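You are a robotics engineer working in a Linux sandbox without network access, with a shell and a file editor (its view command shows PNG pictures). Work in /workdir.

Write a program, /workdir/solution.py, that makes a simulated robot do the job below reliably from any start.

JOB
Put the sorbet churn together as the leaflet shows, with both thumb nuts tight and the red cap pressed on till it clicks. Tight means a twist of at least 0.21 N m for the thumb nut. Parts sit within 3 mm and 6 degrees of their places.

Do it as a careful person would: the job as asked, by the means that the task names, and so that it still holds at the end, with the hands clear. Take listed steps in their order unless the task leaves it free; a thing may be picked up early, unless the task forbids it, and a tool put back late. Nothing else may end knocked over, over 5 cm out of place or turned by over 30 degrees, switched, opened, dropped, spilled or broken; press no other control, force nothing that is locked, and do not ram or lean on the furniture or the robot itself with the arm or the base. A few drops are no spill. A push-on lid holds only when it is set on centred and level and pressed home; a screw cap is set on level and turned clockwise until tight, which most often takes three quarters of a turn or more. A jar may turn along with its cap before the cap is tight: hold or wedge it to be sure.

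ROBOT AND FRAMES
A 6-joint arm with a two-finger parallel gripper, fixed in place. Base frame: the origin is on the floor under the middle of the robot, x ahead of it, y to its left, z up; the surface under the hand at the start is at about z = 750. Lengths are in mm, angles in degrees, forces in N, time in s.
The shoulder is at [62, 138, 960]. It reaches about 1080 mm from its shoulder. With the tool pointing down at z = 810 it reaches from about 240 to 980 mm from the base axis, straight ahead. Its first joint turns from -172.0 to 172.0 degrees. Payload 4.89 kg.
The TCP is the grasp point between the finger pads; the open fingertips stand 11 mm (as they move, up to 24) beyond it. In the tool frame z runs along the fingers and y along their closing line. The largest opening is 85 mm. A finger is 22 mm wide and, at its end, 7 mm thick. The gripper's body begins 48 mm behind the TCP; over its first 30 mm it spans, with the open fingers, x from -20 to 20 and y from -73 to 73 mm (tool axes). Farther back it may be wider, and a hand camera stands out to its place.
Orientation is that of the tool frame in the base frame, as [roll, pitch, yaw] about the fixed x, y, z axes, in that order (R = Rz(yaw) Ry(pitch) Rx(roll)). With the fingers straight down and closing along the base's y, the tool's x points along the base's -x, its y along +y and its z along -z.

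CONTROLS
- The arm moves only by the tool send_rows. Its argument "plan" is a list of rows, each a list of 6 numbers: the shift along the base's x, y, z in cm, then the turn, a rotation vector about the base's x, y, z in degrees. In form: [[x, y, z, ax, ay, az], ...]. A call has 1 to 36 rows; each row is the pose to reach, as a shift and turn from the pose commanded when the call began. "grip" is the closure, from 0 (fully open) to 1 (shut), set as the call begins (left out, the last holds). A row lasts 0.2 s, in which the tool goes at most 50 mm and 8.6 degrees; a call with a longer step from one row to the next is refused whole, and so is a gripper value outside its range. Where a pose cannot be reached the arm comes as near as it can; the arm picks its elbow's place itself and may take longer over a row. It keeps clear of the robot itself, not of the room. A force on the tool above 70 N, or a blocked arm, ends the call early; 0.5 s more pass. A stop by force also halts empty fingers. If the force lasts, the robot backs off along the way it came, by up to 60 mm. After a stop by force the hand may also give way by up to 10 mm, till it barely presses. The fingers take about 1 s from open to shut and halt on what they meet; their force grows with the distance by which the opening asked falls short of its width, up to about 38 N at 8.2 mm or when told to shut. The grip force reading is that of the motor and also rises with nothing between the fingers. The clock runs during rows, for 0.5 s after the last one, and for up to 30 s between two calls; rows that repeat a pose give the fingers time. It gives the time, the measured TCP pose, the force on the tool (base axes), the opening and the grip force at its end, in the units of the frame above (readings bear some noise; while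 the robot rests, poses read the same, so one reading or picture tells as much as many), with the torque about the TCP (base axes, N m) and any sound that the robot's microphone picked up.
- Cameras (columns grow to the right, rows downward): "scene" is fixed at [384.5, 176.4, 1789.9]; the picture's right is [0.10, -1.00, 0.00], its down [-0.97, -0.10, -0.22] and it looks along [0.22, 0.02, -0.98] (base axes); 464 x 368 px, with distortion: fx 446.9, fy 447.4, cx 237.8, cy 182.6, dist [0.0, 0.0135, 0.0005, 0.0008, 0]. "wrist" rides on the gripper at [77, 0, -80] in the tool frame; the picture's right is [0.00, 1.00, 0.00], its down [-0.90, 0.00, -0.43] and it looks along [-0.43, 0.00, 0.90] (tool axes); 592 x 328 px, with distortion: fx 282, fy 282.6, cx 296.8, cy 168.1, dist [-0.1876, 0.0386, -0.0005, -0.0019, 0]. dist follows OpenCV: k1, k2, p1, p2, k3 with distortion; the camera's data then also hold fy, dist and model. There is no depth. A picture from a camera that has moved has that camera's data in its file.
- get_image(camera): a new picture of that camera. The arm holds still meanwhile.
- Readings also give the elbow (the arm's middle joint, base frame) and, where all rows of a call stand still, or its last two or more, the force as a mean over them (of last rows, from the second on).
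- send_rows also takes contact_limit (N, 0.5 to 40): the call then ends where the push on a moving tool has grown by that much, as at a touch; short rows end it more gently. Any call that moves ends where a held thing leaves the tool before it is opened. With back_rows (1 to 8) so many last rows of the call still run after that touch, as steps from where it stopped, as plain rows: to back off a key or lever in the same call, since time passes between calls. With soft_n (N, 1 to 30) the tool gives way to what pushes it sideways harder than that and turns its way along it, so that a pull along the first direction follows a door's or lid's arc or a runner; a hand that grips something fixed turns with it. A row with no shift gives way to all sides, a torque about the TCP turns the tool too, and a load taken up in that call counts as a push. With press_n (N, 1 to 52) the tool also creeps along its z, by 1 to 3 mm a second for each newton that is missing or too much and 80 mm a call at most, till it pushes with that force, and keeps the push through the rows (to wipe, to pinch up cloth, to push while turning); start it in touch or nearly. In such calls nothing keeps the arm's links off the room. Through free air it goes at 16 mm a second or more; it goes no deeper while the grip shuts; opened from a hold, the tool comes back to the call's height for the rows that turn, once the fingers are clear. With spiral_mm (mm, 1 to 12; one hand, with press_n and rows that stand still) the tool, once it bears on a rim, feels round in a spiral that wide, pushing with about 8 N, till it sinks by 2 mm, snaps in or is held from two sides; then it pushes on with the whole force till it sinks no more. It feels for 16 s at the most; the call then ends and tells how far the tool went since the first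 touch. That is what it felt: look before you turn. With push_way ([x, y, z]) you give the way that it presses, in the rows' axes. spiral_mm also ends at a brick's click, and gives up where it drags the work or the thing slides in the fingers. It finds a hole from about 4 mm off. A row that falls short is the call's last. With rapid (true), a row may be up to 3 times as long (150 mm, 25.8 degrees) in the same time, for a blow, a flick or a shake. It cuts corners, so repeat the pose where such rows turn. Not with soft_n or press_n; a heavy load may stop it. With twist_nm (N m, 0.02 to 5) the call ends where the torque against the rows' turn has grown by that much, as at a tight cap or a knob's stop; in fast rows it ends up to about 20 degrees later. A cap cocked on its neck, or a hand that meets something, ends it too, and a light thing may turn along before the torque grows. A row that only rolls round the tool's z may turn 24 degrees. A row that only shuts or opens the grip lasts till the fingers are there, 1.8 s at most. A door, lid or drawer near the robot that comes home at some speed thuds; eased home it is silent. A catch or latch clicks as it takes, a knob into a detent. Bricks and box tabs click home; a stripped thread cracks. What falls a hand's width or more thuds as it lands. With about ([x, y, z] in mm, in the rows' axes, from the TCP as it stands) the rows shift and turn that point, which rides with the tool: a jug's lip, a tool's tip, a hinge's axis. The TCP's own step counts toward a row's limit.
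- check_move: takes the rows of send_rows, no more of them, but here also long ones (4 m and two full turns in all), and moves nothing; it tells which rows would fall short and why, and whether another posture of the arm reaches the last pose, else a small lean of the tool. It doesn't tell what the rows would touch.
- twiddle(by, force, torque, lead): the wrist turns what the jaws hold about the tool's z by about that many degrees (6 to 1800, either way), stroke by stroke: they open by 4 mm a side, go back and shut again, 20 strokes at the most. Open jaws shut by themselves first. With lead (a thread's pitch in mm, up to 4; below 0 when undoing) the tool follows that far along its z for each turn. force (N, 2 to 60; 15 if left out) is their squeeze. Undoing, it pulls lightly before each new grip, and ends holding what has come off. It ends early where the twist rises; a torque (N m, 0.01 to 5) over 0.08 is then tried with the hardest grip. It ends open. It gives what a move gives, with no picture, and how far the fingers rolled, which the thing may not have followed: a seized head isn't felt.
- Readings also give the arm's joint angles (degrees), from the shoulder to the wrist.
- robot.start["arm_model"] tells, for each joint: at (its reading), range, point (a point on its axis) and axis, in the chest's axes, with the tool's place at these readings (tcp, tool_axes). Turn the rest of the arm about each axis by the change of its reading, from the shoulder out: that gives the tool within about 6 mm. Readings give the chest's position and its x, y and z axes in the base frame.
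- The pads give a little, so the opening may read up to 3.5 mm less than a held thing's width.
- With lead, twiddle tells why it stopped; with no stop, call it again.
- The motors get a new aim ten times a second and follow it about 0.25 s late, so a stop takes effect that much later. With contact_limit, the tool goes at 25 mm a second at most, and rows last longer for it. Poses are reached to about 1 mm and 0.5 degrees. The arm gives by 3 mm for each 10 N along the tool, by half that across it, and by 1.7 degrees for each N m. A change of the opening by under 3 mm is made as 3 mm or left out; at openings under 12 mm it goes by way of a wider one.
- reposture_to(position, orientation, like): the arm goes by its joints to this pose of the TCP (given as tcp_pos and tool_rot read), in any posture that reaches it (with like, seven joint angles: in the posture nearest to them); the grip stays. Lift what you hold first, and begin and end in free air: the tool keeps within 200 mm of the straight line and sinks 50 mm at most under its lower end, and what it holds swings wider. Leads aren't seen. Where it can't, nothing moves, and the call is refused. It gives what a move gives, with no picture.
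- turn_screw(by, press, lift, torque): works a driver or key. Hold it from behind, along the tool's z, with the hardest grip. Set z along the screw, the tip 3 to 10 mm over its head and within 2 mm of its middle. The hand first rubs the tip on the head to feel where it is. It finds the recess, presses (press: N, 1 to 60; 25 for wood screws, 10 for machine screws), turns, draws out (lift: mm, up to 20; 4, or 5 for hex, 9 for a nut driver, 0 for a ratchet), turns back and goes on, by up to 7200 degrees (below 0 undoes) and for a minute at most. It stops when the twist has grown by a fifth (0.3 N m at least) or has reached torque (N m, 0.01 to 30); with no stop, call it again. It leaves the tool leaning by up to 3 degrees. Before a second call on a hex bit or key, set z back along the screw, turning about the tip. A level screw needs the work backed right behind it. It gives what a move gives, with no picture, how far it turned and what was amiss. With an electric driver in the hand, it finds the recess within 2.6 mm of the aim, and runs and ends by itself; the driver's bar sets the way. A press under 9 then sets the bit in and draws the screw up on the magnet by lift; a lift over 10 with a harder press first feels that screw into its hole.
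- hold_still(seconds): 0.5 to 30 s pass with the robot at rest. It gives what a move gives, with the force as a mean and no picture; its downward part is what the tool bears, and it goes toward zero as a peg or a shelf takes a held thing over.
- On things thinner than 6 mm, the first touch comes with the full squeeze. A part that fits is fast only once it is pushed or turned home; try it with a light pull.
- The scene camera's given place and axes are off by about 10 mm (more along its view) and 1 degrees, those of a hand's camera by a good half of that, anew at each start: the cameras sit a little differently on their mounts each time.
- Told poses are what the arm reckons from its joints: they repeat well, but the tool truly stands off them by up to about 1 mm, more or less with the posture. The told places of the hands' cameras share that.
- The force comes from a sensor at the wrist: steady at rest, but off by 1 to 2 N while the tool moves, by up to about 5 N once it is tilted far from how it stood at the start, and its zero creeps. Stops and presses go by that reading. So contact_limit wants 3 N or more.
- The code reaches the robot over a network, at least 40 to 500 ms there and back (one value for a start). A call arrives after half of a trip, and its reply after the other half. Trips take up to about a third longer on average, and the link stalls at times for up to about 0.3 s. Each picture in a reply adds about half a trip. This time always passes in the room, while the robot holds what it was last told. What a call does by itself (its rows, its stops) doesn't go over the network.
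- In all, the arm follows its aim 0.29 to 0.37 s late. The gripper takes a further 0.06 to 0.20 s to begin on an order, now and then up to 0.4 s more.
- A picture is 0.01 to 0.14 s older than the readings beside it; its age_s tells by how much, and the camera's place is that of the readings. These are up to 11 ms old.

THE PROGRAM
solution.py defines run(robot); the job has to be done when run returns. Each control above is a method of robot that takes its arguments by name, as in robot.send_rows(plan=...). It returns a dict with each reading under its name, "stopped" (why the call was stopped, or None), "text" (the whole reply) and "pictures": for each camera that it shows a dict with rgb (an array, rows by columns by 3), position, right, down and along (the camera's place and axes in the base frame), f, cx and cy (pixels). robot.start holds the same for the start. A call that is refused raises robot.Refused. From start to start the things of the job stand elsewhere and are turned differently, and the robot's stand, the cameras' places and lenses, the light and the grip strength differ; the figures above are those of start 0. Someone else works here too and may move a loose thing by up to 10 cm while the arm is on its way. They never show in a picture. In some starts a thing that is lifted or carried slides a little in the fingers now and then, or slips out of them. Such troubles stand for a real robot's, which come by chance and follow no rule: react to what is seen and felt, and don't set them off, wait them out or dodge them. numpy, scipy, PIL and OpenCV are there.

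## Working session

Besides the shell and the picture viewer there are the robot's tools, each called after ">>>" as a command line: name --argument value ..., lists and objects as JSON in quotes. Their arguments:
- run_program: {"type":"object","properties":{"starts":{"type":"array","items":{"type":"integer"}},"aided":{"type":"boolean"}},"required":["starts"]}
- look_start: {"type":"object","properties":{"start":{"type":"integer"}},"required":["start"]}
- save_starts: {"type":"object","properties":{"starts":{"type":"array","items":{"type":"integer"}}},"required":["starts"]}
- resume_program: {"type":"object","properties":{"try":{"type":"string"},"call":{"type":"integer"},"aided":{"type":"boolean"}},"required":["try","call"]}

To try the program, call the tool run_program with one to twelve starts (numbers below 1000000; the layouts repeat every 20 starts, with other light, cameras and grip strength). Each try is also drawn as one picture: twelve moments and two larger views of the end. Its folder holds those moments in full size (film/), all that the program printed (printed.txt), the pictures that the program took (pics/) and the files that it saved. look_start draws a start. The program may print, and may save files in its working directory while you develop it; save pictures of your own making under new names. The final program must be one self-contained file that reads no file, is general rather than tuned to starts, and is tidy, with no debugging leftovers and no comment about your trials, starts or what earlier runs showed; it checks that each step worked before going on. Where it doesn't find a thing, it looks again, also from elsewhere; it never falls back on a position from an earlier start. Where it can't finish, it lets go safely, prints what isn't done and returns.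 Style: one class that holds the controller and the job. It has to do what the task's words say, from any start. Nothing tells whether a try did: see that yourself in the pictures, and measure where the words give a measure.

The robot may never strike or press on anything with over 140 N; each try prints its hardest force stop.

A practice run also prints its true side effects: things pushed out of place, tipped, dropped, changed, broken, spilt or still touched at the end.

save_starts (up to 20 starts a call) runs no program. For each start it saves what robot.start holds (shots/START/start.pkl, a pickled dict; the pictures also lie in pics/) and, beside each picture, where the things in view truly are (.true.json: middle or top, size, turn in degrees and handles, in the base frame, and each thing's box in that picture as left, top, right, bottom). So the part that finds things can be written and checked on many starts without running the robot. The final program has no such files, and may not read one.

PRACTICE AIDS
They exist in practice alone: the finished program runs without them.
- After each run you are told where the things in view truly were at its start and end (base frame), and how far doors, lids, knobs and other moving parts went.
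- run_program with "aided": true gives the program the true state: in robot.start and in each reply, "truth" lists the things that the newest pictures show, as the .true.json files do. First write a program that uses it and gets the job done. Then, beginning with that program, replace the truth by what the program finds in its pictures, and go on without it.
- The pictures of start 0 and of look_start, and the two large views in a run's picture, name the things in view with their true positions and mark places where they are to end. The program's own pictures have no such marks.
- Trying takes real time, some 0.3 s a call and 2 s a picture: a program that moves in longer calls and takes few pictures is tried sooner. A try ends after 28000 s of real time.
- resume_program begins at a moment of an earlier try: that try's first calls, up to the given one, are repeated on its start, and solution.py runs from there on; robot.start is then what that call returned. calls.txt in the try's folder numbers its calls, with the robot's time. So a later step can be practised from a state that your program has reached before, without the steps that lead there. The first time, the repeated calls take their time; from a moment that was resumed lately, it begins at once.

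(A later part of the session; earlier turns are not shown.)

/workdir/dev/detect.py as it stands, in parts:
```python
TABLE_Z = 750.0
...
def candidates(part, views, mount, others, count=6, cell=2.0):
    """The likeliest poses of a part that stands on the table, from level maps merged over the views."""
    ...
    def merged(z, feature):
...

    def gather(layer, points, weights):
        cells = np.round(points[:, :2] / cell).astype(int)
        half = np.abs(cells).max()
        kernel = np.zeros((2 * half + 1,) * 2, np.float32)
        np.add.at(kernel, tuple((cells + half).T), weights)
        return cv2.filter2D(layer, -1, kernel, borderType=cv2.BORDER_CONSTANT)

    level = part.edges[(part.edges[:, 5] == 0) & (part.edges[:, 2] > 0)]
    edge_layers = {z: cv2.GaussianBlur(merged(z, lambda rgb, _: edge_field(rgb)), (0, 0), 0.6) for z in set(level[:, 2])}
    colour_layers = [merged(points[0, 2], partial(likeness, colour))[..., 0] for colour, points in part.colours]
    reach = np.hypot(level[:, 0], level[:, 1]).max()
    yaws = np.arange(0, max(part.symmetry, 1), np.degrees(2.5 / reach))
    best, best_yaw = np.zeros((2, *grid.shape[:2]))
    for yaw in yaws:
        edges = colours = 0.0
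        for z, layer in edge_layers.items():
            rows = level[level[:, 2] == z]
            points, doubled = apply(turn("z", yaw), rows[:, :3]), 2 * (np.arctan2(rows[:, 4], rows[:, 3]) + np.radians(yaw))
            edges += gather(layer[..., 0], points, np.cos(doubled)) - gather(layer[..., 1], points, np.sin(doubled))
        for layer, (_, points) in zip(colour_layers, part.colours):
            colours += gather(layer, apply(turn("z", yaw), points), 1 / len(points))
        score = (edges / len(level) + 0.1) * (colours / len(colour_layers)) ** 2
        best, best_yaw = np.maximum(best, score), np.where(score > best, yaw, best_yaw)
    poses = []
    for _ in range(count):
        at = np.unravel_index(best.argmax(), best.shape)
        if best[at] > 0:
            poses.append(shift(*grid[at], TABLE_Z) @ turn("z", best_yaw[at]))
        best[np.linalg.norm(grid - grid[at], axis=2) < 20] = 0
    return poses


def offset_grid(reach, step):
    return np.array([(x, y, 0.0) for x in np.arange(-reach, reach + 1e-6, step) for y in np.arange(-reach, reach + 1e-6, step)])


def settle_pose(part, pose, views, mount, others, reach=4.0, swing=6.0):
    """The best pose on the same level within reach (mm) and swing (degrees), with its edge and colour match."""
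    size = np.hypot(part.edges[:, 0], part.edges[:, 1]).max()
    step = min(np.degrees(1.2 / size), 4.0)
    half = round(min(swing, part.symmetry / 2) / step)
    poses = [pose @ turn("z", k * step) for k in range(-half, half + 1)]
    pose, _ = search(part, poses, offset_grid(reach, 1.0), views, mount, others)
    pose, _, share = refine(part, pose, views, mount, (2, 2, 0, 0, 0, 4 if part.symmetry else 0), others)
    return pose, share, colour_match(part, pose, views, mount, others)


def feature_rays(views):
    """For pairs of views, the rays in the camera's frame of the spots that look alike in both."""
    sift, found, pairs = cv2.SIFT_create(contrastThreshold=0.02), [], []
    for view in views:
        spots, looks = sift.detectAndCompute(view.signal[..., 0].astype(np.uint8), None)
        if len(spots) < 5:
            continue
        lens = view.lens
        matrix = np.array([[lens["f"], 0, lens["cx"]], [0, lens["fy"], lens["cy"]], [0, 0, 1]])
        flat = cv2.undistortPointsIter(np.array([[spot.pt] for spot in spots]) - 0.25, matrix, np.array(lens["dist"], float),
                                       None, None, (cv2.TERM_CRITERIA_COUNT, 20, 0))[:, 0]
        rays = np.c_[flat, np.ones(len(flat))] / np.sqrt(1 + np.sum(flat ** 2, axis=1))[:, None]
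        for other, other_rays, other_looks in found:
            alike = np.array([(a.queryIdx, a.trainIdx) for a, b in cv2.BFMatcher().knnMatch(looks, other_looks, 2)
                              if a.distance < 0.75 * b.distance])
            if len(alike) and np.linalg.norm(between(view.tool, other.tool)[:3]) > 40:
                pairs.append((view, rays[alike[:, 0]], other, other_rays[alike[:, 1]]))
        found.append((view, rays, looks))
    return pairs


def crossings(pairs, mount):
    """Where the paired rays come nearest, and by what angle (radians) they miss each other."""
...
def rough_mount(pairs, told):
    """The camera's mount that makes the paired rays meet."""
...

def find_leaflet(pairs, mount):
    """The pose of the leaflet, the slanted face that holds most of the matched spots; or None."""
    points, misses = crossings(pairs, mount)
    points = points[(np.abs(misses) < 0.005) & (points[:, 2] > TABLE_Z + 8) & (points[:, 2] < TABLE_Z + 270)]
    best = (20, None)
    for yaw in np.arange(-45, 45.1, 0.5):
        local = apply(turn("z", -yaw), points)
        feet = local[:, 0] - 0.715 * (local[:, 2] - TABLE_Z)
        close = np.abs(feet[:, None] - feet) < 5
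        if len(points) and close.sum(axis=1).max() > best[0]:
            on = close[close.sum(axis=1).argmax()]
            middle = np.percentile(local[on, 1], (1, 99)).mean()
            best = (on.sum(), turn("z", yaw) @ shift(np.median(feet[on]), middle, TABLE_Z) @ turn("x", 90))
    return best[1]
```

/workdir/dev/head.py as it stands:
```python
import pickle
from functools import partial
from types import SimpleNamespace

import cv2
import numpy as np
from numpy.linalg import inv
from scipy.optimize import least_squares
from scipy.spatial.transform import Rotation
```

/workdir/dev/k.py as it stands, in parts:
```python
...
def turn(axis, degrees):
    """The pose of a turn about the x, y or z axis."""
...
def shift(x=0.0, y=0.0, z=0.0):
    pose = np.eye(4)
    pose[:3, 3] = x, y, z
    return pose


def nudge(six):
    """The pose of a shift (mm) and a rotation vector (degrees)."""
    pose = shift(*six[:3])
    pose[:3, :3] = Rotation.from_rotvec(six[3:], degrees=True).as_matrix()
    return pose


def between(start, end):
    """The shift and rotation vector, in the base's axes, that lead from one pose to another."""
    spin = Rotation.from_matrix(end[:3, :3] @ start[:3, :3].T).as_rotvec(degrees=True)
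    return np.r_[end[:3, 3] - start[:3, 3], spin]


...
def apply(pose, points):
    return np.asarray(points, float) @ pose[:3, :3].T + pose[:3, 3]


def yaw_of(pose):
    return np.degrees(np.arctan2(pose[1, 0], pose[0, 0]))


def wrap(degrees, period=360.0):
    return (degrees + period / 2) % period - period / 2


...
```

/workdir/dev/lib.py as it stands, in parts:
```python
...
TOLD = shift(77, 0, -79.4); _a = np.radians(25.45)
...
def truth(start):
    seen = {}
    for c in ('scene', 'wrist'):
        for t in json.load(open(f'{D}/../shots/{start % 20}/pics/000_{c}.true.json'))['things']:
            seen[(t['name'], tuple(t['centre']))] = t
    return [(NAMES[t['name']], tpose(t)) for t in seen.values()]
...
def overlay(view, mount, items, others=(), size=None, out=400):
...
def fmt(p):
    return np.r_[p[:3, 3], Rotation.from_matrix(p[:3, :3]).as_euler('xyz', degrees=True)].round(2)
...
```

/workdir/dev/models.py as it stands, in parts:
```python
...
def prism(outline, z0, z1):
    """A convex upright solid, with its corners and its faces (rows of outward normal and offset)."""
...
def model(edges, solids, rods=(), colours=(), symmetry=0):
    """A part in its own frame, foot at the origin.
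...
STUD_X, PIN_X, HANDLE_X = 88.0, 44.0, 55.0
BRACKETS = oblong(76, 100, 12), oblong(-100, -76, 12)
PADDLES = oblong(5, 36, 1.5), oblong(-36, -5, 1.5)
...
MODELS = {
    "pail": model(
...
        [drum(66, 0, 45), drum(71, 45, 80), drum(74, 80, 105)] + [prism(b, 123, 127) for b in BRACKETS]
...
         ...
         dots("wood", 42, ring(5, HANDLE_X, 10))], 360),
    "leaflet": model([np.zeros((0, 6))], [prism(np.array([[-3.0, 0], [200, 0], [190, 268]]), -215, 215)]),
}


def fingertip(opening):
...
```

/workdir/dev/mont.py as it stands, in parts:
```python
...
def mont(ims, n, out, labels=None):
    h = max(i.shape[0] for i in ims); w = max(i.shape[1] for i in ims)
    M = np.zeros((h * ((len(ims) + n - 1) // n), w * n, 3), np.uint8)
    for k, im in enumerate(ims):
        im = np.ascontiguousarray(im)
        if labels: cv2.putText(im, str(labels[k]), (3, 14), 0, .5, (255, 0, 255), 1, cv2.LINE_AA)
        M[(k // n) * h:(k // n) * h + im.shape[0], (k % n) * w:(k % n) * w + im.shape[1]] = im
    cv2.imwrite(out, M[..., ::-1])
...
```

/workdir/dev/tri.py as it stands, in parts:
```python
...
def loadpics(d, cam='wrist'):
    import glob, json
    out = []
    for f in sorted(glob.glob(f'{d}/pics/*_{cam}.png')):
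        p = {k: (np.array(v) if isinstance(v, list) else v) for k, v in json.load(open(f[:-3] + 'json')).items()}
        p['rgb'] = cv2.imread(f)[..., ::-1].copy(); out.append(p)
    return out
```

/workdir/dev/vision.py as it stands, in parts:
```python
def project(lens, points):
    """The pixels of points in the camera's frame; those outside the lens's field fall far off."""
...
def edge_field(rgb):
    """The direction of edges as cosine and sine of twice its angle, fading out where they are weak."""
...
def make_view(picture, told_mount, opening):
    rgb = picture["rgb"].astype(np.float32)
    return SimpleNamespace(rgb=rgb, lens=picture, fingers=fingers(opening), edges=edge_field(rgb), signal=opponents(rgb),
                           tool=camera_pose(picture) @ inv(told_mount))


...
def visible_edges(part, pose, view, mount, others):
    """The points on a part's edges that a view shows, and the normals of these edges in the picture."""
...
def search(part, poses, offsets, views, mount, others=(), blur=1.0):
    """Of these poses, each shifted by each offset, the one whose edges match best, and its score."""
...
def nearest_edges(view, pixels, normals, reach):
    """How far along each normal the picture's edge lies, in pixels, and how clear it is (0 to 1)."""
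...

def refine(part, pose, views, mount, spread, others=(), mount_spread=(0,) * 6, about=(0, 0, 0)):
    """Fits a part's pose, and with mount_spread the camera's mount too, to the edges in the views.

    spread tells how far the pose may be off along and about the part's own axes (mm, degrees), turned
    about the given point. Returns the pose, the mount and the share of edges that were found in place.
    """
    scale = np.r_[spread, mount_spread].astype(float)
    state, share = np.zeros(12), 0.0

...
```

```bash
cd /workdir/dev; python3 - <<'EOF'
s=open('detect.py').read()
a=s.index('    def gather(layer'); b=s.index('def offset_grid')
s=s[:a]+'''    level = part.edges[(part.edges[:, 5] == 0) & (part.edges[:, 2] > 0)]
    edge_terms, colour_terms = [], []
    for z in set(level[:, 2]):
        layer = cv2.GaussianBlur(merged(z, lambda rgb, _: edge_field(rgb)), (0, 0), 0.6)
        rows = level[level[:, 2] == z]
        edge_terms.append((layer[..., 0] + 1j * layer[..., 1], rows[:, 0] + 1j * rows[:, 1], rows[:, 3] + 1j * rows[:, 4]))
    for colour, points in part.colours:
        colour_terms.append((merged(points[0, 2], partial(likeness, colour))[..., 0], points[:, 0] + 1j * points[:, 1]))

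    def score(turns, gather):
        """The match, averaged over turns that are given as complex factors."""
        edges = sum(gather(layer, np.outer(turns, places), np.outer(turns, ways) ** 2) for layer, places, ways in edge_terms)
        colours = sum(gather(layer, np.outer(turns, places), 1 / len(places)) for layer, places in colour_terms)
        return (edges / len(level) / len(turns) + 0.1) * (colours / len(colour_terms) / len(turns)) ** 2

    def steps(places):
        return np.round(np.stack([places.real.ravel(), places.imag.ravel()]) / cell).astype(int)

    def everywhere(layer, places, weights):
        half = np.abs(steps(places)).max()
        kernel = np.zeros((2 * half + 1,) * 2, complex)
        np.add.at(kernel, tuple(half - steps(places)), np.ravel(weights))
        return fftconvolve(layer, kernel, "same").real

    def at_likely(layer, places, weights):
        cells = np.ravel_multi_index(likely[:, :, None] + steps(places)[:, None], layer.shape, mode="clip")
        return np.sum(layer.ravel()[cells] * np.ravel(weights), axis=1).real

    yaws = np.arange(0, max(part.symmetry, 1), np.degrees(3 / np.hypot(level[:, 0], level[:, 1]).max()))
    turns = np.exp(1j * np.radians(yaws))
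    overall = score(turns, everywhere)
    likely = np.array(np.unravel_index(np.argsort(-overall, axis=None)[:1500], overall.shape))
    scores = np.array([score([one], at_likely) for one in turns])
    spots, best, poses = grid[tuple(likely)], scores.max(axis=0), []
    while len(poses) < count and best.max() > 0:
        k = best.argmax()
        poses.append(shift(*spots[k], TABLE_Z) @ turn("z", yaws[scores[:, k].argmax()]))
        best[np.linalg.norm(spots - spots[k], axis=1) < 22] = 0
    return poses


'''+s[b:]
a=s.index('def find_leaflet')
s=s[:a]+'''def find_leaflet(pairs, views, mount):
    """The pose of the leaflet, the slanted face that holds most of the matched spots; or None."""
    points, misses = crossings(pairs, mount)
    points = points[(np.abs(misses) < 0.005) & (points[:, 2] > TABLE_Z + 8) & (points[:, 2] < TABLE_Z + 270)]
    most, pose = 20, None
    for yaw in np.arange(-45, 45.1, 0.5):
        local = apply(turn("z", -yaw), points)
        feet = local[:, 0] - LEAFLET_SLANT * (local[:, 2] - TABLE_Z)
        close = np.abs(feet[:, None] - feet) < 5
        if len(points) and close.sum(axis=1).max() > most:
            on = close[close.sum(axis=1).argmax()]
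            most, pose = on.sum(), turn("z", yaw) @ shift(np.median(feet[on]), np.median(local[on, 1]), TABLE_Z) @ turn("x", 90)
    if pose is None:
        return None
    offsets = np.array([(x, 0, z) for x in np.arange(-12, 12.1, 2) for z in np.arange(-160, 160.1, 2)]) @ pose[:3, :3].T
    return search(MODELS["leaflet"], [pose @ turn("y", a) for a in np.arange(-3, 3.1, 0.75)], offsets, views, mount, blur=1.5)[0]
'''
s=s.replace("pose, _, share = refine(part, pose, views, mount, (2, 2, 0, 0, 0, 4 if part.symmetry else 0), others)","pose, share = refine(part, pose, (2, 2, 0, 0, 0, 4), views, mount, others)")
s=s.replace("for spot in spots]) - 0.25,","for spot in spots]),").replace("contrastThreshold=0.02)","contrastThreshold=0.02, enable_precise_upscale=True)")
open('detect.py','w').write(s)

s=open('models.py').read()
s=s.replace('''    "leaflet": model([np.zeros((0, 6))], [prism(np.array([[-3.0, 0], [200, 0], [190, 268]]), -215, 215)]),''','''    "leaflet": model(
        [np.array([(LEAFLET_SLANT * y, y, z, *LEAFLET_UP) for y in range(10, 260, 6) for z in (-210, 210)]),
         np.array([(LEAFLET_SLANT * 2, 2, z, 0, 0, 1) for z in range(-205, 206, 10)])],
        [prism(np.array([[0.0, 0], [200, 0], [LEAFLET_SLANT * 265, 265]]), -210, 210)]),''')
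s=s.replace("BRACKETS = ","LEAFLET_SLANT = 0.715\nLEAFLET_UP = np.array([LEAFLET_SLANT, 1, 0]) / np.hypot(LEAFLET_SLANT, 1)\nBRACKETS = ",1)
open('models.py','w').write(s)

s=open('vision.py').read()
a=s.index('def refine(')
s=s[:a]+'''def fit(items, views, mount, others=(), mount_spread=(0,) * 6):
    """Fits the poses of parts, and with mount_spread the camera's mount too, to the edges in the views.

    Each item is (model, pose, spread); a spread tells how far the pose may be off along and about its own
    axes (mm, degrees). Returns the poses, the mount, and for each part the share of its edges found in place.
    """
    scale = np.array([spread for _, _, spread in items] + [mount_spread], float)
    state, shares = np.zeros(scale.shape), np.zeros(len(items))
    for reach in (2.5, 2.0, 1.5, 1.2, 1.0, 1.0):
        rows, gaps, weights, owners = [], [], [], []
        for (k, (part, start, _)), view in product(enumerate(items), views):
            def pixels_at(state):
                to_camera = inv(view.tool @ mount @ nudge(state[-1] * scale[-1])) @ start @ nudge(state[k] * scale[k])
                return project(view.lens, apply(to_camera, points))

            points, normals = visible_edges(part, start @ nudge(state[k] * scale[k]), view, mount @ nudge(state[-1] * scale[-1]),
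                                            [(name, pose) for name, pose in others if pose is not start])
            if len(points):
                pixels, slopes = pixels_at(state), np.zeros((len(points), *state.shape))
                for owner, axis in product((k, -1), range(6)):
                    if scale[owner, axis]:
                        trial = state.copy()
                        trial[owner, axis] += 0.01
                        slopes[:, owner, axis] = np.sum((pixels_at(trial) - pixels) * normals, axis=1) / 0.01
                gap, clear = nearest_edges(view, pixels, normals, reach)
                rows.append(slopes.reshape(len(points), -1))
                gaps.append(gap)
                weights.append(clear)
                owners.append(np.full(len(points), k))
        if not rows:
            break
        rows, gaps, weights, owners = (np.concatenate(pieces) for pieces in (rows, gaps, weights, owners))
        step = np.zeros(state.size)
        for _ in range(4):
            weighted = rows.T * weights / (1 + ((gaps - rows @ step) / (0.5 * reach)) ** 2)
            step = np.linalg.solve(weighted @ rows + np.eye(state.size), weighted @ gaps - state.ravel())
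        state += step.reshape(state.shape)
        in_place = weights * (np.abs(gaps - rows @ step) < 0.8)
        shares = np.bincount(owners, in_place, len(items)) / (np.bincount(owners, minlength=len(items)) + 10)
    changes = [nudge(six) for six in state * scale]
    return [start @ change for (_, start, _), change in zip(items, changes)], mount @ changes[-1], shares


def refine(part, pose, spread, views, mount, others=()):
    """One part's fitted pose, and the share of its edges found in place."""
    poses, _, shares = fit([(part, pose, np.multiply(spread, (1, 1, 1, 1, 1, part.symmetry > 0)))], views, mount, others)
    return poses[0], shares[0]
'''
open('vision.py','w').write(s)
EOF
sed -i 's/^from functools import partial/from functools import partial\nfrom itertools import product/; s/^from scipy.optimize import least_squares/from scipy.optimize import least_squares\nfrom scipy.signal import fftconvolve/' head.py
cat > t4.py <<'EOF'
from lib import *
ims=[]
for st in (1,6,16,7):
    P=loadpics(f'../runs/006_start{st}')[1:]; V=[make_view(p,TOLD,85) for p in P]
    t=time.time(); pairs=feature_rays(V); mount=rough_mount(pairs,TOLD); lf=find_leaflet(pairs,V,mount)
    print('==',st,between(TOLD,mount).round(2),fmt(lf),round(time.time()-t,1))
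    ims+=[overlay(V[k],mount,[('leaflet',lf)]) for k in (5,6)]
    TR=truth(st); others=[('leaflet',lf)]; out=[]
    for n in ('pail','bridge','lid','large gear','crank','cap','canister','dasher','nut','nut','small gear'):
        t=time.time(); C=candidates(MODELS[n],V,mount,others,2); t1=time.time()-t
        R=[settle_pose(MODELS[n],c,V,mount,others) for c in C]
        err=lambda p:min([(np.linalg.norm(p[:2,3]-q[:2,3]).round(1),wrap(yaw_of(p)-yaw_of(q),MODELS[n].symmetry or 1).round(1)) for m,q in TR if m==n])
        b=max(R,key=lambda r:r[1]*r[2]); out.append(f'{n} {err(b[0])[0]} e{b[1]:.2f} {time.time()-t:.0f}s')
        others.append((n,b[0]))
        if n=='lid':
            t=time.time()
            for _ in range(2):
                ps,mount,sh=fit([(MODELS[m],p,(3,3,0,0,0,2)) for m,p in others[1:]],V,mount,others,(4,4,4,.5,.5,.5))
                others[1:]=[(m,p) for (m,_),p in zip(others[1:],ps)]
            print(between(TOLD,mount).round(2),sh.round(2),time.time()-t)
    print(', '.join(out))
mont(ims,4,'../pics/a.png')
EOF
python3 t4.py
```

```text
== 1 [-3.41 -0.58 -1.91  0.08  0.15  0.06] [792.65  86.63 750.    90.     0.     0.25] 2.5
[-3.9   0.03 -1.34  0.17  0.21  0.11] [0.63 0.77 0.77] 1.0510954856872559
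pail 0.4 e0.57 3s, bridge 0.6 e0.76 3s, lid 0.4 e0.74 2s, large gear 0.8 e0.68 2s, crank 0.9 e0.78 4s, cap 0.0 e0.79 1s, canister 1.1 e0.47 2s, dasher 0.7 e0.62 3s, nut 0.5 e0.85 2s, nut 0.9 e0.82 2s, small gear 0.8 e0.57 4s
== 6 [-1.31 -0.05 -2.68 -0.24 -0.03  0.45] [876.92 208.02 750.    90.     0.    -0.25] 1.8
[-2.51 -0.99 -9.09 -0.34  0.16  0.4 ] [0.64 0.7  0.79] 1.0892648696899414
pail 1.6 e0.32 3s, bridge 1.7 e0.24 4s, lid 2.4 e0.40 2s, large gear 0.4 e0.76 2s, crank 1.0 e0.80 3s, cap 1.2 e0.78 1s, canister 1.1 e0.52 2s, dasher 1.2 e0.64 3s, nut 0.4 e0.84 2s, nut 1.6 e0.84 2s, small gear 1.2 e0.50 4s
== 16 [-3.48  3.99  1.12 -0.02  0.13  0.27] [879.39 136.2  750.    90.     0.     3.25] 1.6
[-4.27  4.13  7.99 -0.01  0.26  0.3 ] [0.62 0.84 0.8 ] 1.368741512298584
pail 0.4 e0.34 3s, bridge 0.6 e0.42 4s, lid 0.9 e0.34 2s, large gear 0.6 e0.77 2s, crank 0.4 e0.81 3s, cap 1.3 e0.90 1s, canister 0.9 e0.63 2s, dasher 1.0 e0.68 3s, nut 1.5 e0.86 2s, nut 1.0 e0.86 2s, small gear 1.1 e0.53 4s
== 7 [ 1.05 -1.73  0.29 -0.42  0.22  0.21] [923.59 126.59 750.    90.     0.    -2.5 ] 1.6
[ 0.79 -1.37 -3.43 -0.41  0.27  0.24] [0.68 0.85 0.75] 1.0031089782714844
pail 0.5 e0.36 3s, bridge 1.3 e0.49 3s, lid 2.0 e0.52 2s, large gear 1.4 e0.61 2s, crank 1.8 e0.79 4s, cap 2.1 e0.87 1s, canister 1.7 e0.60 2s, dasher 1.0 e0.65 4s, nut 0.9 e0.84 2s, nut 1.7 e0.85 2s, small gear 1.8 e0.58 3s
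```

View /workdir/pics/a.png

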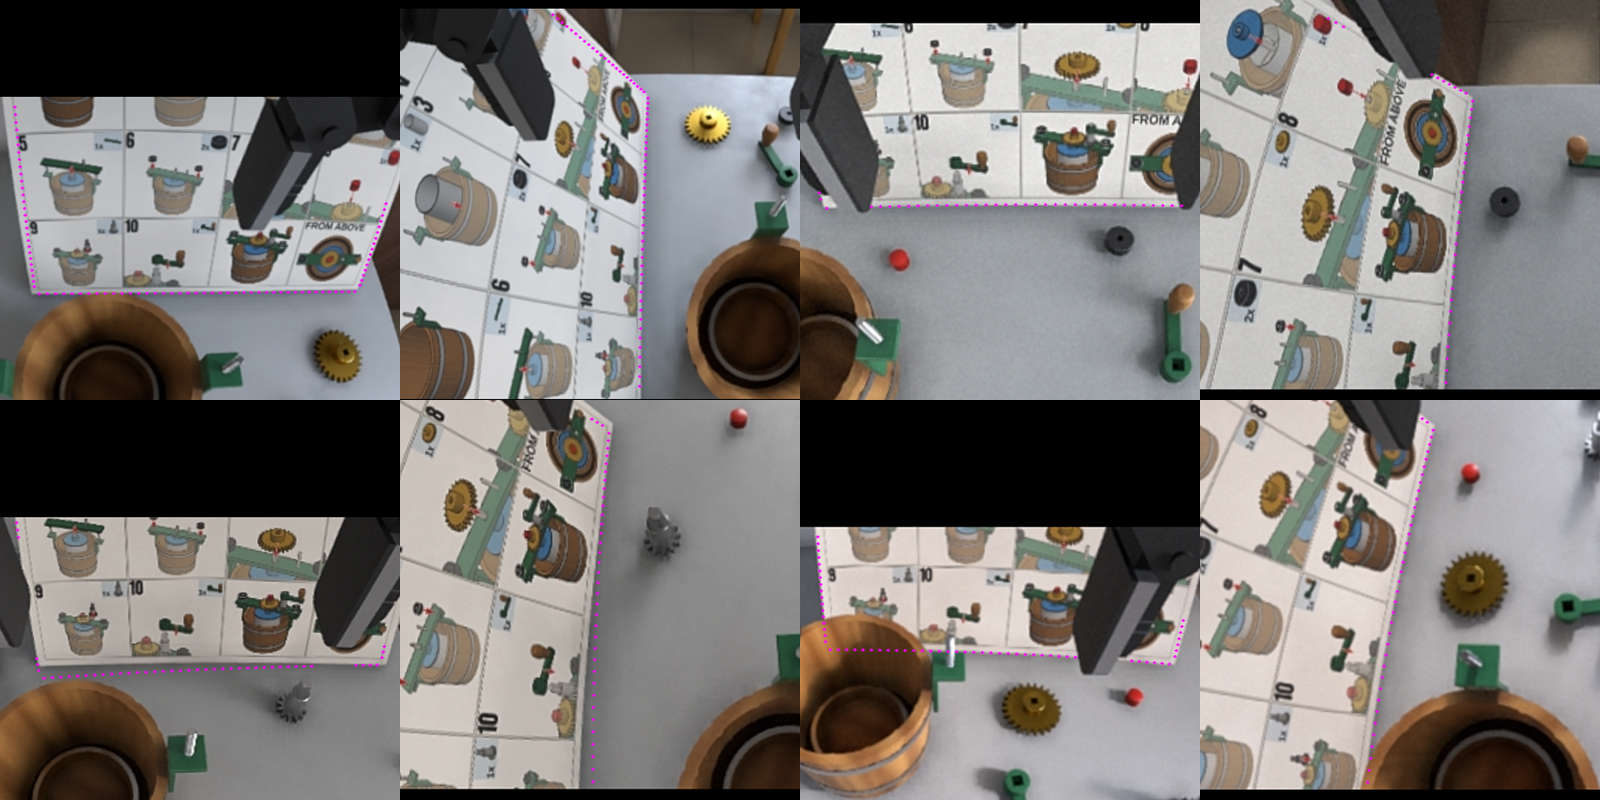

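```bash
cd /workdir; ls; ls dev runs; wc -l dev/*.py
```

```text
dev
pics
runs
shots
solution.py
start0
dev:
arm2.py
base.py
detect.py
head.py
k.py
kin.py
lib.py
m12.npy
m7.npy
models.py
mont.py
t1.py
t2.py
t3.py
t4.py
tri.py
vision.py

runs:
002_start3
003_start7
004_start12
005_start7
006_start1
006_start16
006_start6
006_start7
   38 dev/arm2.py
   37 dev/base.py
  178 dev/detect.py
   11 dev/head.py
   82 dev/k.py
   79 dev/kin.py
   32 dev/lib.py
  145 dev/models.py
   10 dev/mont.py
   15 dev/t1.py
   11 dev/t2.py
   18 dev/t3.py
   22 dev/t4.py
   58 dev/tri.py
  172 dev/vision.py
  908 total
```

```bash
cd /workdir/dev; cat head.py kin.py models.py
```

```text
import pickle
from functools import partial
from itertools import product
from types import SimpleNamespace

import cv2
import numpy as np
from numpy.linalg import inv
from scipy.optimize import least_squares
from scipy.signal import fftconvolve
from scipy.spatial.transform import Rotation
def turn(axis, degrees):
    """The pose of a turn about the x, y or z axis."""
    pose = np.eye(4)
    i, j = {"x": (1, 2), "y": (2, 0), "z": (0, 1)}[axis]
    c, s = np.cos(np.radians(degrees)), np.sin(np.radians(degrees))
    pose[i, i], pose[i, j], pose[j, i], pose[j, j] = c, -s, s, c
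    return pose


def shift(x=0.0, y=0.0, z=0.0):
    pose = np.eye(4)
    pose[:3, 3] = x, y, z
    return pose


def nudge(six):
    """The pose of a shift (mm) and a rotation vector (degrees)."""
    pose = shift(*six[:3])
    pose[:3, :3] = Rotation.from_rotvec(six[3:], degrees=True).as_matrix()
    return pose


def between(start, end):
    """The shift and rotation vector, in the base's axes, that lead from one pose to another."""
    spin = Rotation.from_matrix(end[:3, :3] @ start[:3, :3].T).as_rotvec(degrees=True)
    return np.r_[end[:3, 3] - start[:3, 3], spin]


def moved(pose, six):
    """A pose after a shift and a turn about its own origin, both in the base's axes."""
    result = shift(*(pose[:3, 3] + six[:3]))
    result[:3, :3] = nudge(six)[:3, :3] @ pose[:3, :3]
    return result


def apply(pose, points):
    return np.asarray(points, float) @ pose[:3, :3].T + pose[:3, 3]


def yaw_of(pose):
    return np.degrees(np.arctan2(pose[1, 0], pose[0, 0]))


def wrap(degrees, period=360.0):
    return (degrees + period / 2) % period - period / 2


DOWN = turn("y", 180)
ROOT = shift(60, 0, 960)
UPPER_ARM, FOREARM, WRIST, SIDE, HAND = 425.0, 392.0, 100.0, 134.0, 242.1
JOINT_RANGE = np.array([[-160, 160], [-60, 105], [16, 150], [-55, 260], [15, 165], [-168, 168]])


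def links(joints):
    """The frames of shoulder, elbow, first wrist joint, second wrist joint and tool."""
    shoulder = ROOT @ turn("z", joints[0]) @ turn("y", joints[1])
    elbow = shoulder @ shift(z=UPPER_ARM) @ turn("y", joints[2])
    pitch = elbow @ shift(z=FOREARM) @ turn("y", -joints[3])
    roll = pitch @ shift(WRIST, SIDE) @ turn("x", 90 - joints[4])
    return shoulder, elbow, pitch, roll, roll @ shift(z=-HAND) @ turn("z", -joints[5]) @ DOWN


def joints_for(tool):
    """The joint angles of the elbow-up posture for a tool pose, or None out of reach."""
    x, y, z = apply(tool, (0, 0, -HAND)) - ROOT[:3, 3]
    radius = np.hypot(x, y)
    if radius < 2 * SIDE:
        return None
    pan = np.degrees(np.arctan2(y, x) - np.arcsin(SIDE / radius))
    m = turn("z", -pan) @ tool @ DOWN
    pitch, roll, spin = np.arctan2(m[0, 2], m[2, 2]), np.arcsin(-m[1, 2]), np.arctan2(m[1, 0], m[1, 1])
    out, up = np.sqrt(radius ** 2 - SIDE ** 2) - WRIST * np.cos(pitch), z + WRIST * np.sin(pitch)
    cosine = (out ** 2 + up ** 2 - UPPER_ARM ** 2 - FOREARM ** 2) / (2 * UPPER_ARM * FOREARM)
    if abs(cosine) > 1:
        return None
    bend = np.arccos(cosine)
    lean = np.arctan2(out, up) - np.arctan2(FOREARM * np.sin(bend), UPPER_ARM + FOREARM * cosine)
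    joints = np.r_[pan, np.degrees([lean, bend, lean + bend - pitch, np.pi / 2 - roll, -spin])]
    return joints if np.all((joints > JOINT_RANGE[:, 0]) & (joints < JOINT_RANGE[:, 1])) else None
def ring(radius, x=0.0, corners=32, phase=0.0):
    angles = np.radians(phase + np.arange(corners) * 360 / corners)
    return np.c_[x + radius * np.cos(angles), radius * np.sin(angles)]


def oblong(x0, x1, half_width):
    return np.array([[x0, -half_width], [x1, -half_width], [x1, half_width], [x0, half_width]], float)


def square(side):
    return oblong(-side / 2, side / 2, side / 2)


def teeth(count, flank, phase):
    """A gear's outline from its flank, given as (radius, half thickness) from root to tip."""
    tooth = [(r, -half, 0) for r, half in flank] + [(r, half, 0) for r, half in flank[::-1]]
    return np.vstack([apply(turn("z", phase + k * 360 / count), tooth)[:, :2] for k in range(count)])


def contour(outline, z, spacing=1.5):
    """Points on a level outline, as rows of place and direction."""
    sides = np.roll(outline, -1, axis=0) - outline
    lengths = np.linalg.norm(sides, axis=1)
    rows = []
    for start, side, length in zip(outline, sides, lengths):
        count = max(1, int(length / spacing))
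        rows += [(*(start + side * (k + 0.5) / count), z, *side / length, 0) for k in range(count)]
    return np.array(rows)


def circle(radius, z, x=0.0):
    corners = int(np.clip(4 * radius, 16, 96))
    return contour(ring(radius / np.cos(np.pi / corners), x, corners), z, np.inf)


def uprights(corners, z0, z1):
    """Points on upright edges, as rows of place and direction."""
    heights = np.linspace(z0, z1, int(np.clip((z1 - z0) / 1.5, 3, 30)) + 2)[1:-1]
    return np.array([(x, y, z, 0, 0, 1) for x, y in corners for z in heights], float)


def prism(outline, z0, z1):
    """A convex upright solid, with its corners and its faces (rows of outward normal and offset)."""
    sides = np.roll(outline, -1, axis=0) - outline
    normals = np.c_[sides[:, 1], -sides[:, 0]] / np.linalg.norm(sides, axis=1)[:, None]
    walls = np.c_[normals, np.zeros(len(outline)), np.sum(normals * outline, axis=1)]
    return SimpleNamespace(faces=np.vstack([walls, [0, 0, -1, -z0], [0, 0, 1, z1]]),
                           corners=np.array([(x, y, z) for x, y in outline for z in (z0, z1)], float))


def drum(radius, z0, z1, x=0.0):
    return prism(ring(radius, x, 20), z0, z1)


def dots(colour, z, places):
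    return colour, np.c_[places, np.full(len(places), z)]


def model(edges, solids, rods=(), colours=(), symmetry=0):
    """A part in its own frame, foot at the origin.

    edges are its sharp edges, rods (radius, z0, z1, x) the cylinders whose outlines depend on the
    view, solids what hides things, colours the points of known colour, and symmetry the least turn
    that leaves it looking the same (0 if it is round).
    """
    return SimpleNamespace(edges=np.vstack(edges), solids=solids, rods=rods, colours=colours, symmetry=symmetry,
                           groups=[len(e) for e in edges])


STUD_X, PIN_X, HANDLE_X = 88.0, 44.0, 55.0
LEAFLET_SLANT = 0.715
LEAFLET_UP = np.array([LEAFLET_SLANT, 1, 0]) / np.hypot(LEAFLET_SLANT, 1)
BRACKETS = oblong(76, 100, 12), oblong(-100, -76, 12)
PADDLES = oblong(5, 36, 1.5), oblong(-36, -5, 1.5)
PADDLES += tuple(paddle @ turn("z", 90)[:2, :2] for paddle in PADDLES)
LARGE_TEETH = teeth(24, [(26.7, 1.9), (29.3, 1.6), (31.8, 0.6)], 0)
SMALL_TEETH = teeth(12, [(12.0, 1.6), (14.7, 1.6), (17.0, 0.5)], 15)

MODELS = {
    "pail": model(
        [circle(75, 105), circle(67, 105)] + [contour(b, 127) for b in BRACKETS],
        [drum(66, 0, 45), drum(71, 45, 80), drum(74, 80, 105)] + [prism(b, 123, 127) for b in BRACKETS]
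        + [prism(oblong(x - 2, x + 2, 12), 72, 123) for x in (78, -78)] + [drum(2.5, 127, 157, x) for x in (STUD_X, -STUD_X)],
        [(2.5, 128, 156, x) for x in (STUD_X, -STUD_X)],
        [dots("wood", 105, ring(71)), dots("green", 127, np.vstack([ring(8, x, 8) for x in (STUD_X, -STUD_X)]))], 180),
    "canister": model(
        [circle(40, 100), circle(38.4, 100), circle(40, 0)], [drum(40, 0, 100)], [(40, 3, 97, 0)],
        [dots("grey", 100, ring(30)), dots("grey", 50, ring(20))]),
    "dasher": model(
        [contour(p, 80) for p in PADDLES] + [uprights(np.vstack([p[np.hypot(*p.T) > 30] for p in PADDLES]), 0, 80),
                                             contour(square(7), 143), uprights(square(7), 123, 143)],
        [prism(p, 0, 80) for p in PADDLES] + [drum(5, 0, 123), prism(square(7), 123, 143), drum(2.5, 143, 151)],
        [(5, 82, 122, 0), (2.5, 143, 150, 0)],
        [dots("grey", 80, ring(20)), dots("busy", 40, ring(18))], 90),
    "lid": model(
        [circle(43, 10), circle(43, 7), circle(13, 24), circle(5.7, 24)],
        [drum(37, 0, 7), drum(43, 7, 10), drum(13, 10, 24)], [(13, 11, 23, 0)],
        [dots("blue", 10, np.vstack([ring(24), ring(38)]))]),
    "bridge": model(
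        [contour(oblong(-103, 103, 18), 16, 3), contour(oblong(-103, 103, 18), 8, 6), circle(5.5, 16),
         circle(3.5, 16, STUD_X), circle(3.5, 16, -STUD_X)],
        [prism(oblong(-103, 103, 18), 8, 16), drum(2.8, 16, 46, PIN_X)], [(2.8, 17, 44, PIN_X)],
        [dots("green", 16, contour(oblong(-98, 98, 13), 16, 10)[:, :2])], 360),
    "nut": model(
        [contour(ring(14, corners=12), 16), contour(ring(14, corners=12), 5), circle(3, 16)],
        [drum(8, 0, 5), prism(ring(14, corners=12), 5, 16)], [(13.8, 6, 15, 0)],
        [dots("black", 16, np.vstack([ring(7, corners=8), ring(11, corners=16)]))], 30),
    "large gear": model(
        [contour(LARGE_TEETH, 8), contour(LARGE_TEETH, 0), circle(12, 20), contour(square(7.6), 20, 0.6)],
        [drum(28, 0, 8), drum(12, 8, 20)], [(12, 9, 19, 0)],
        [dots("brass", 8, np.vstack([ring(18), ring(24)]))], 90),
    "cap": model(
        [circle(9, 12), circle(9, 0)], [drum(9, 0, 12.3)], [(9, 1, 11, 0)],
        [dots("red", 12, np.vstack([ring(3, corners=4), ring(6, corners=12)]))]),
    "small gear": model(
        [contour(SMALL_TEETH, 8), contour(SMALL_TEETH, 0), circle(10, 36), contour(square(10), 56, 0.8),
         uprights(square(10), 36, 56)],
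        [drum(13.5, 0, 8), drum(10, 8, 36), prism(square(10), 36, 56)], [(10, 9, 35, 0)],
        [dots("busy", 8, ring(13, corners=12)), dots("grey", 36, ring(7, corners=12)), dots("busy", 36, ring(7))], 90),
    "crank": model(
        [circle(12.3, 16), circle(12.3, 0), contour(square(10.6), 16, 0.8), contour(oblong(8, 62, 6), 7),
         contour(oblong(8, 62, 6), 0)],
        [drum(12.3, 0, 16), prism(oblong(8, 62, 6), 0, 7), drum(7, 7, 24, HANDLE_X), drum(10, 24, 43, HANDLE_X)],
        [(12.3, 1, 15, 0), (10, 30, 40, HANDLE_X)],
        [dots("green", 16, ring(9.5, corners=12)), dots("green", 7, [(x, 0) for x in range(16, 40, 3)]),
         dots("wood", 42, ring(5, HANDLE_X, 10))], 360),
    "leaflet": model(
        [np.array([(LEAFLET_SLANT * y, y, z, *LEAFLET_UP) for y in range(10, 260, 6) for z in (-210, 210)]),
         np.array([(LEAFLET_SLANT * 2, 2, z, 0, 0, 1) for z in range(-205, 206, 10)])],
        [prism(np.array([[0.0, 0], [200, 0], [LEAFLET_SLANT * 265, 265]]), -210, 210)]),
}


def fingertip(opening):
    """How far the fingertips stand beyond the TCP."""
    return np.sqrt(57.1 ** 2 - (opening / 2 - 4.9) ** 2) - 32


def fingers(opening):
    """The solids of both fingers in the tool frame."""
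    y, z = opening / 2, fingertip(opening)
    boxes = [(11.5, y, y + 8, z - 38, z), (9, y + 7, y + 15, z - 45, z - 8), (18, y, y + 32, z - 62, z - 33),
             (20, 0, 73, -80, -48)]
    return [prism(side * np.array([[-half, y0], [half, y0], [half, y1], [-half, y1]]), z0, z1)
            for half, y0, y1, z0, z1 in boxes for side in (1, -1)]
```

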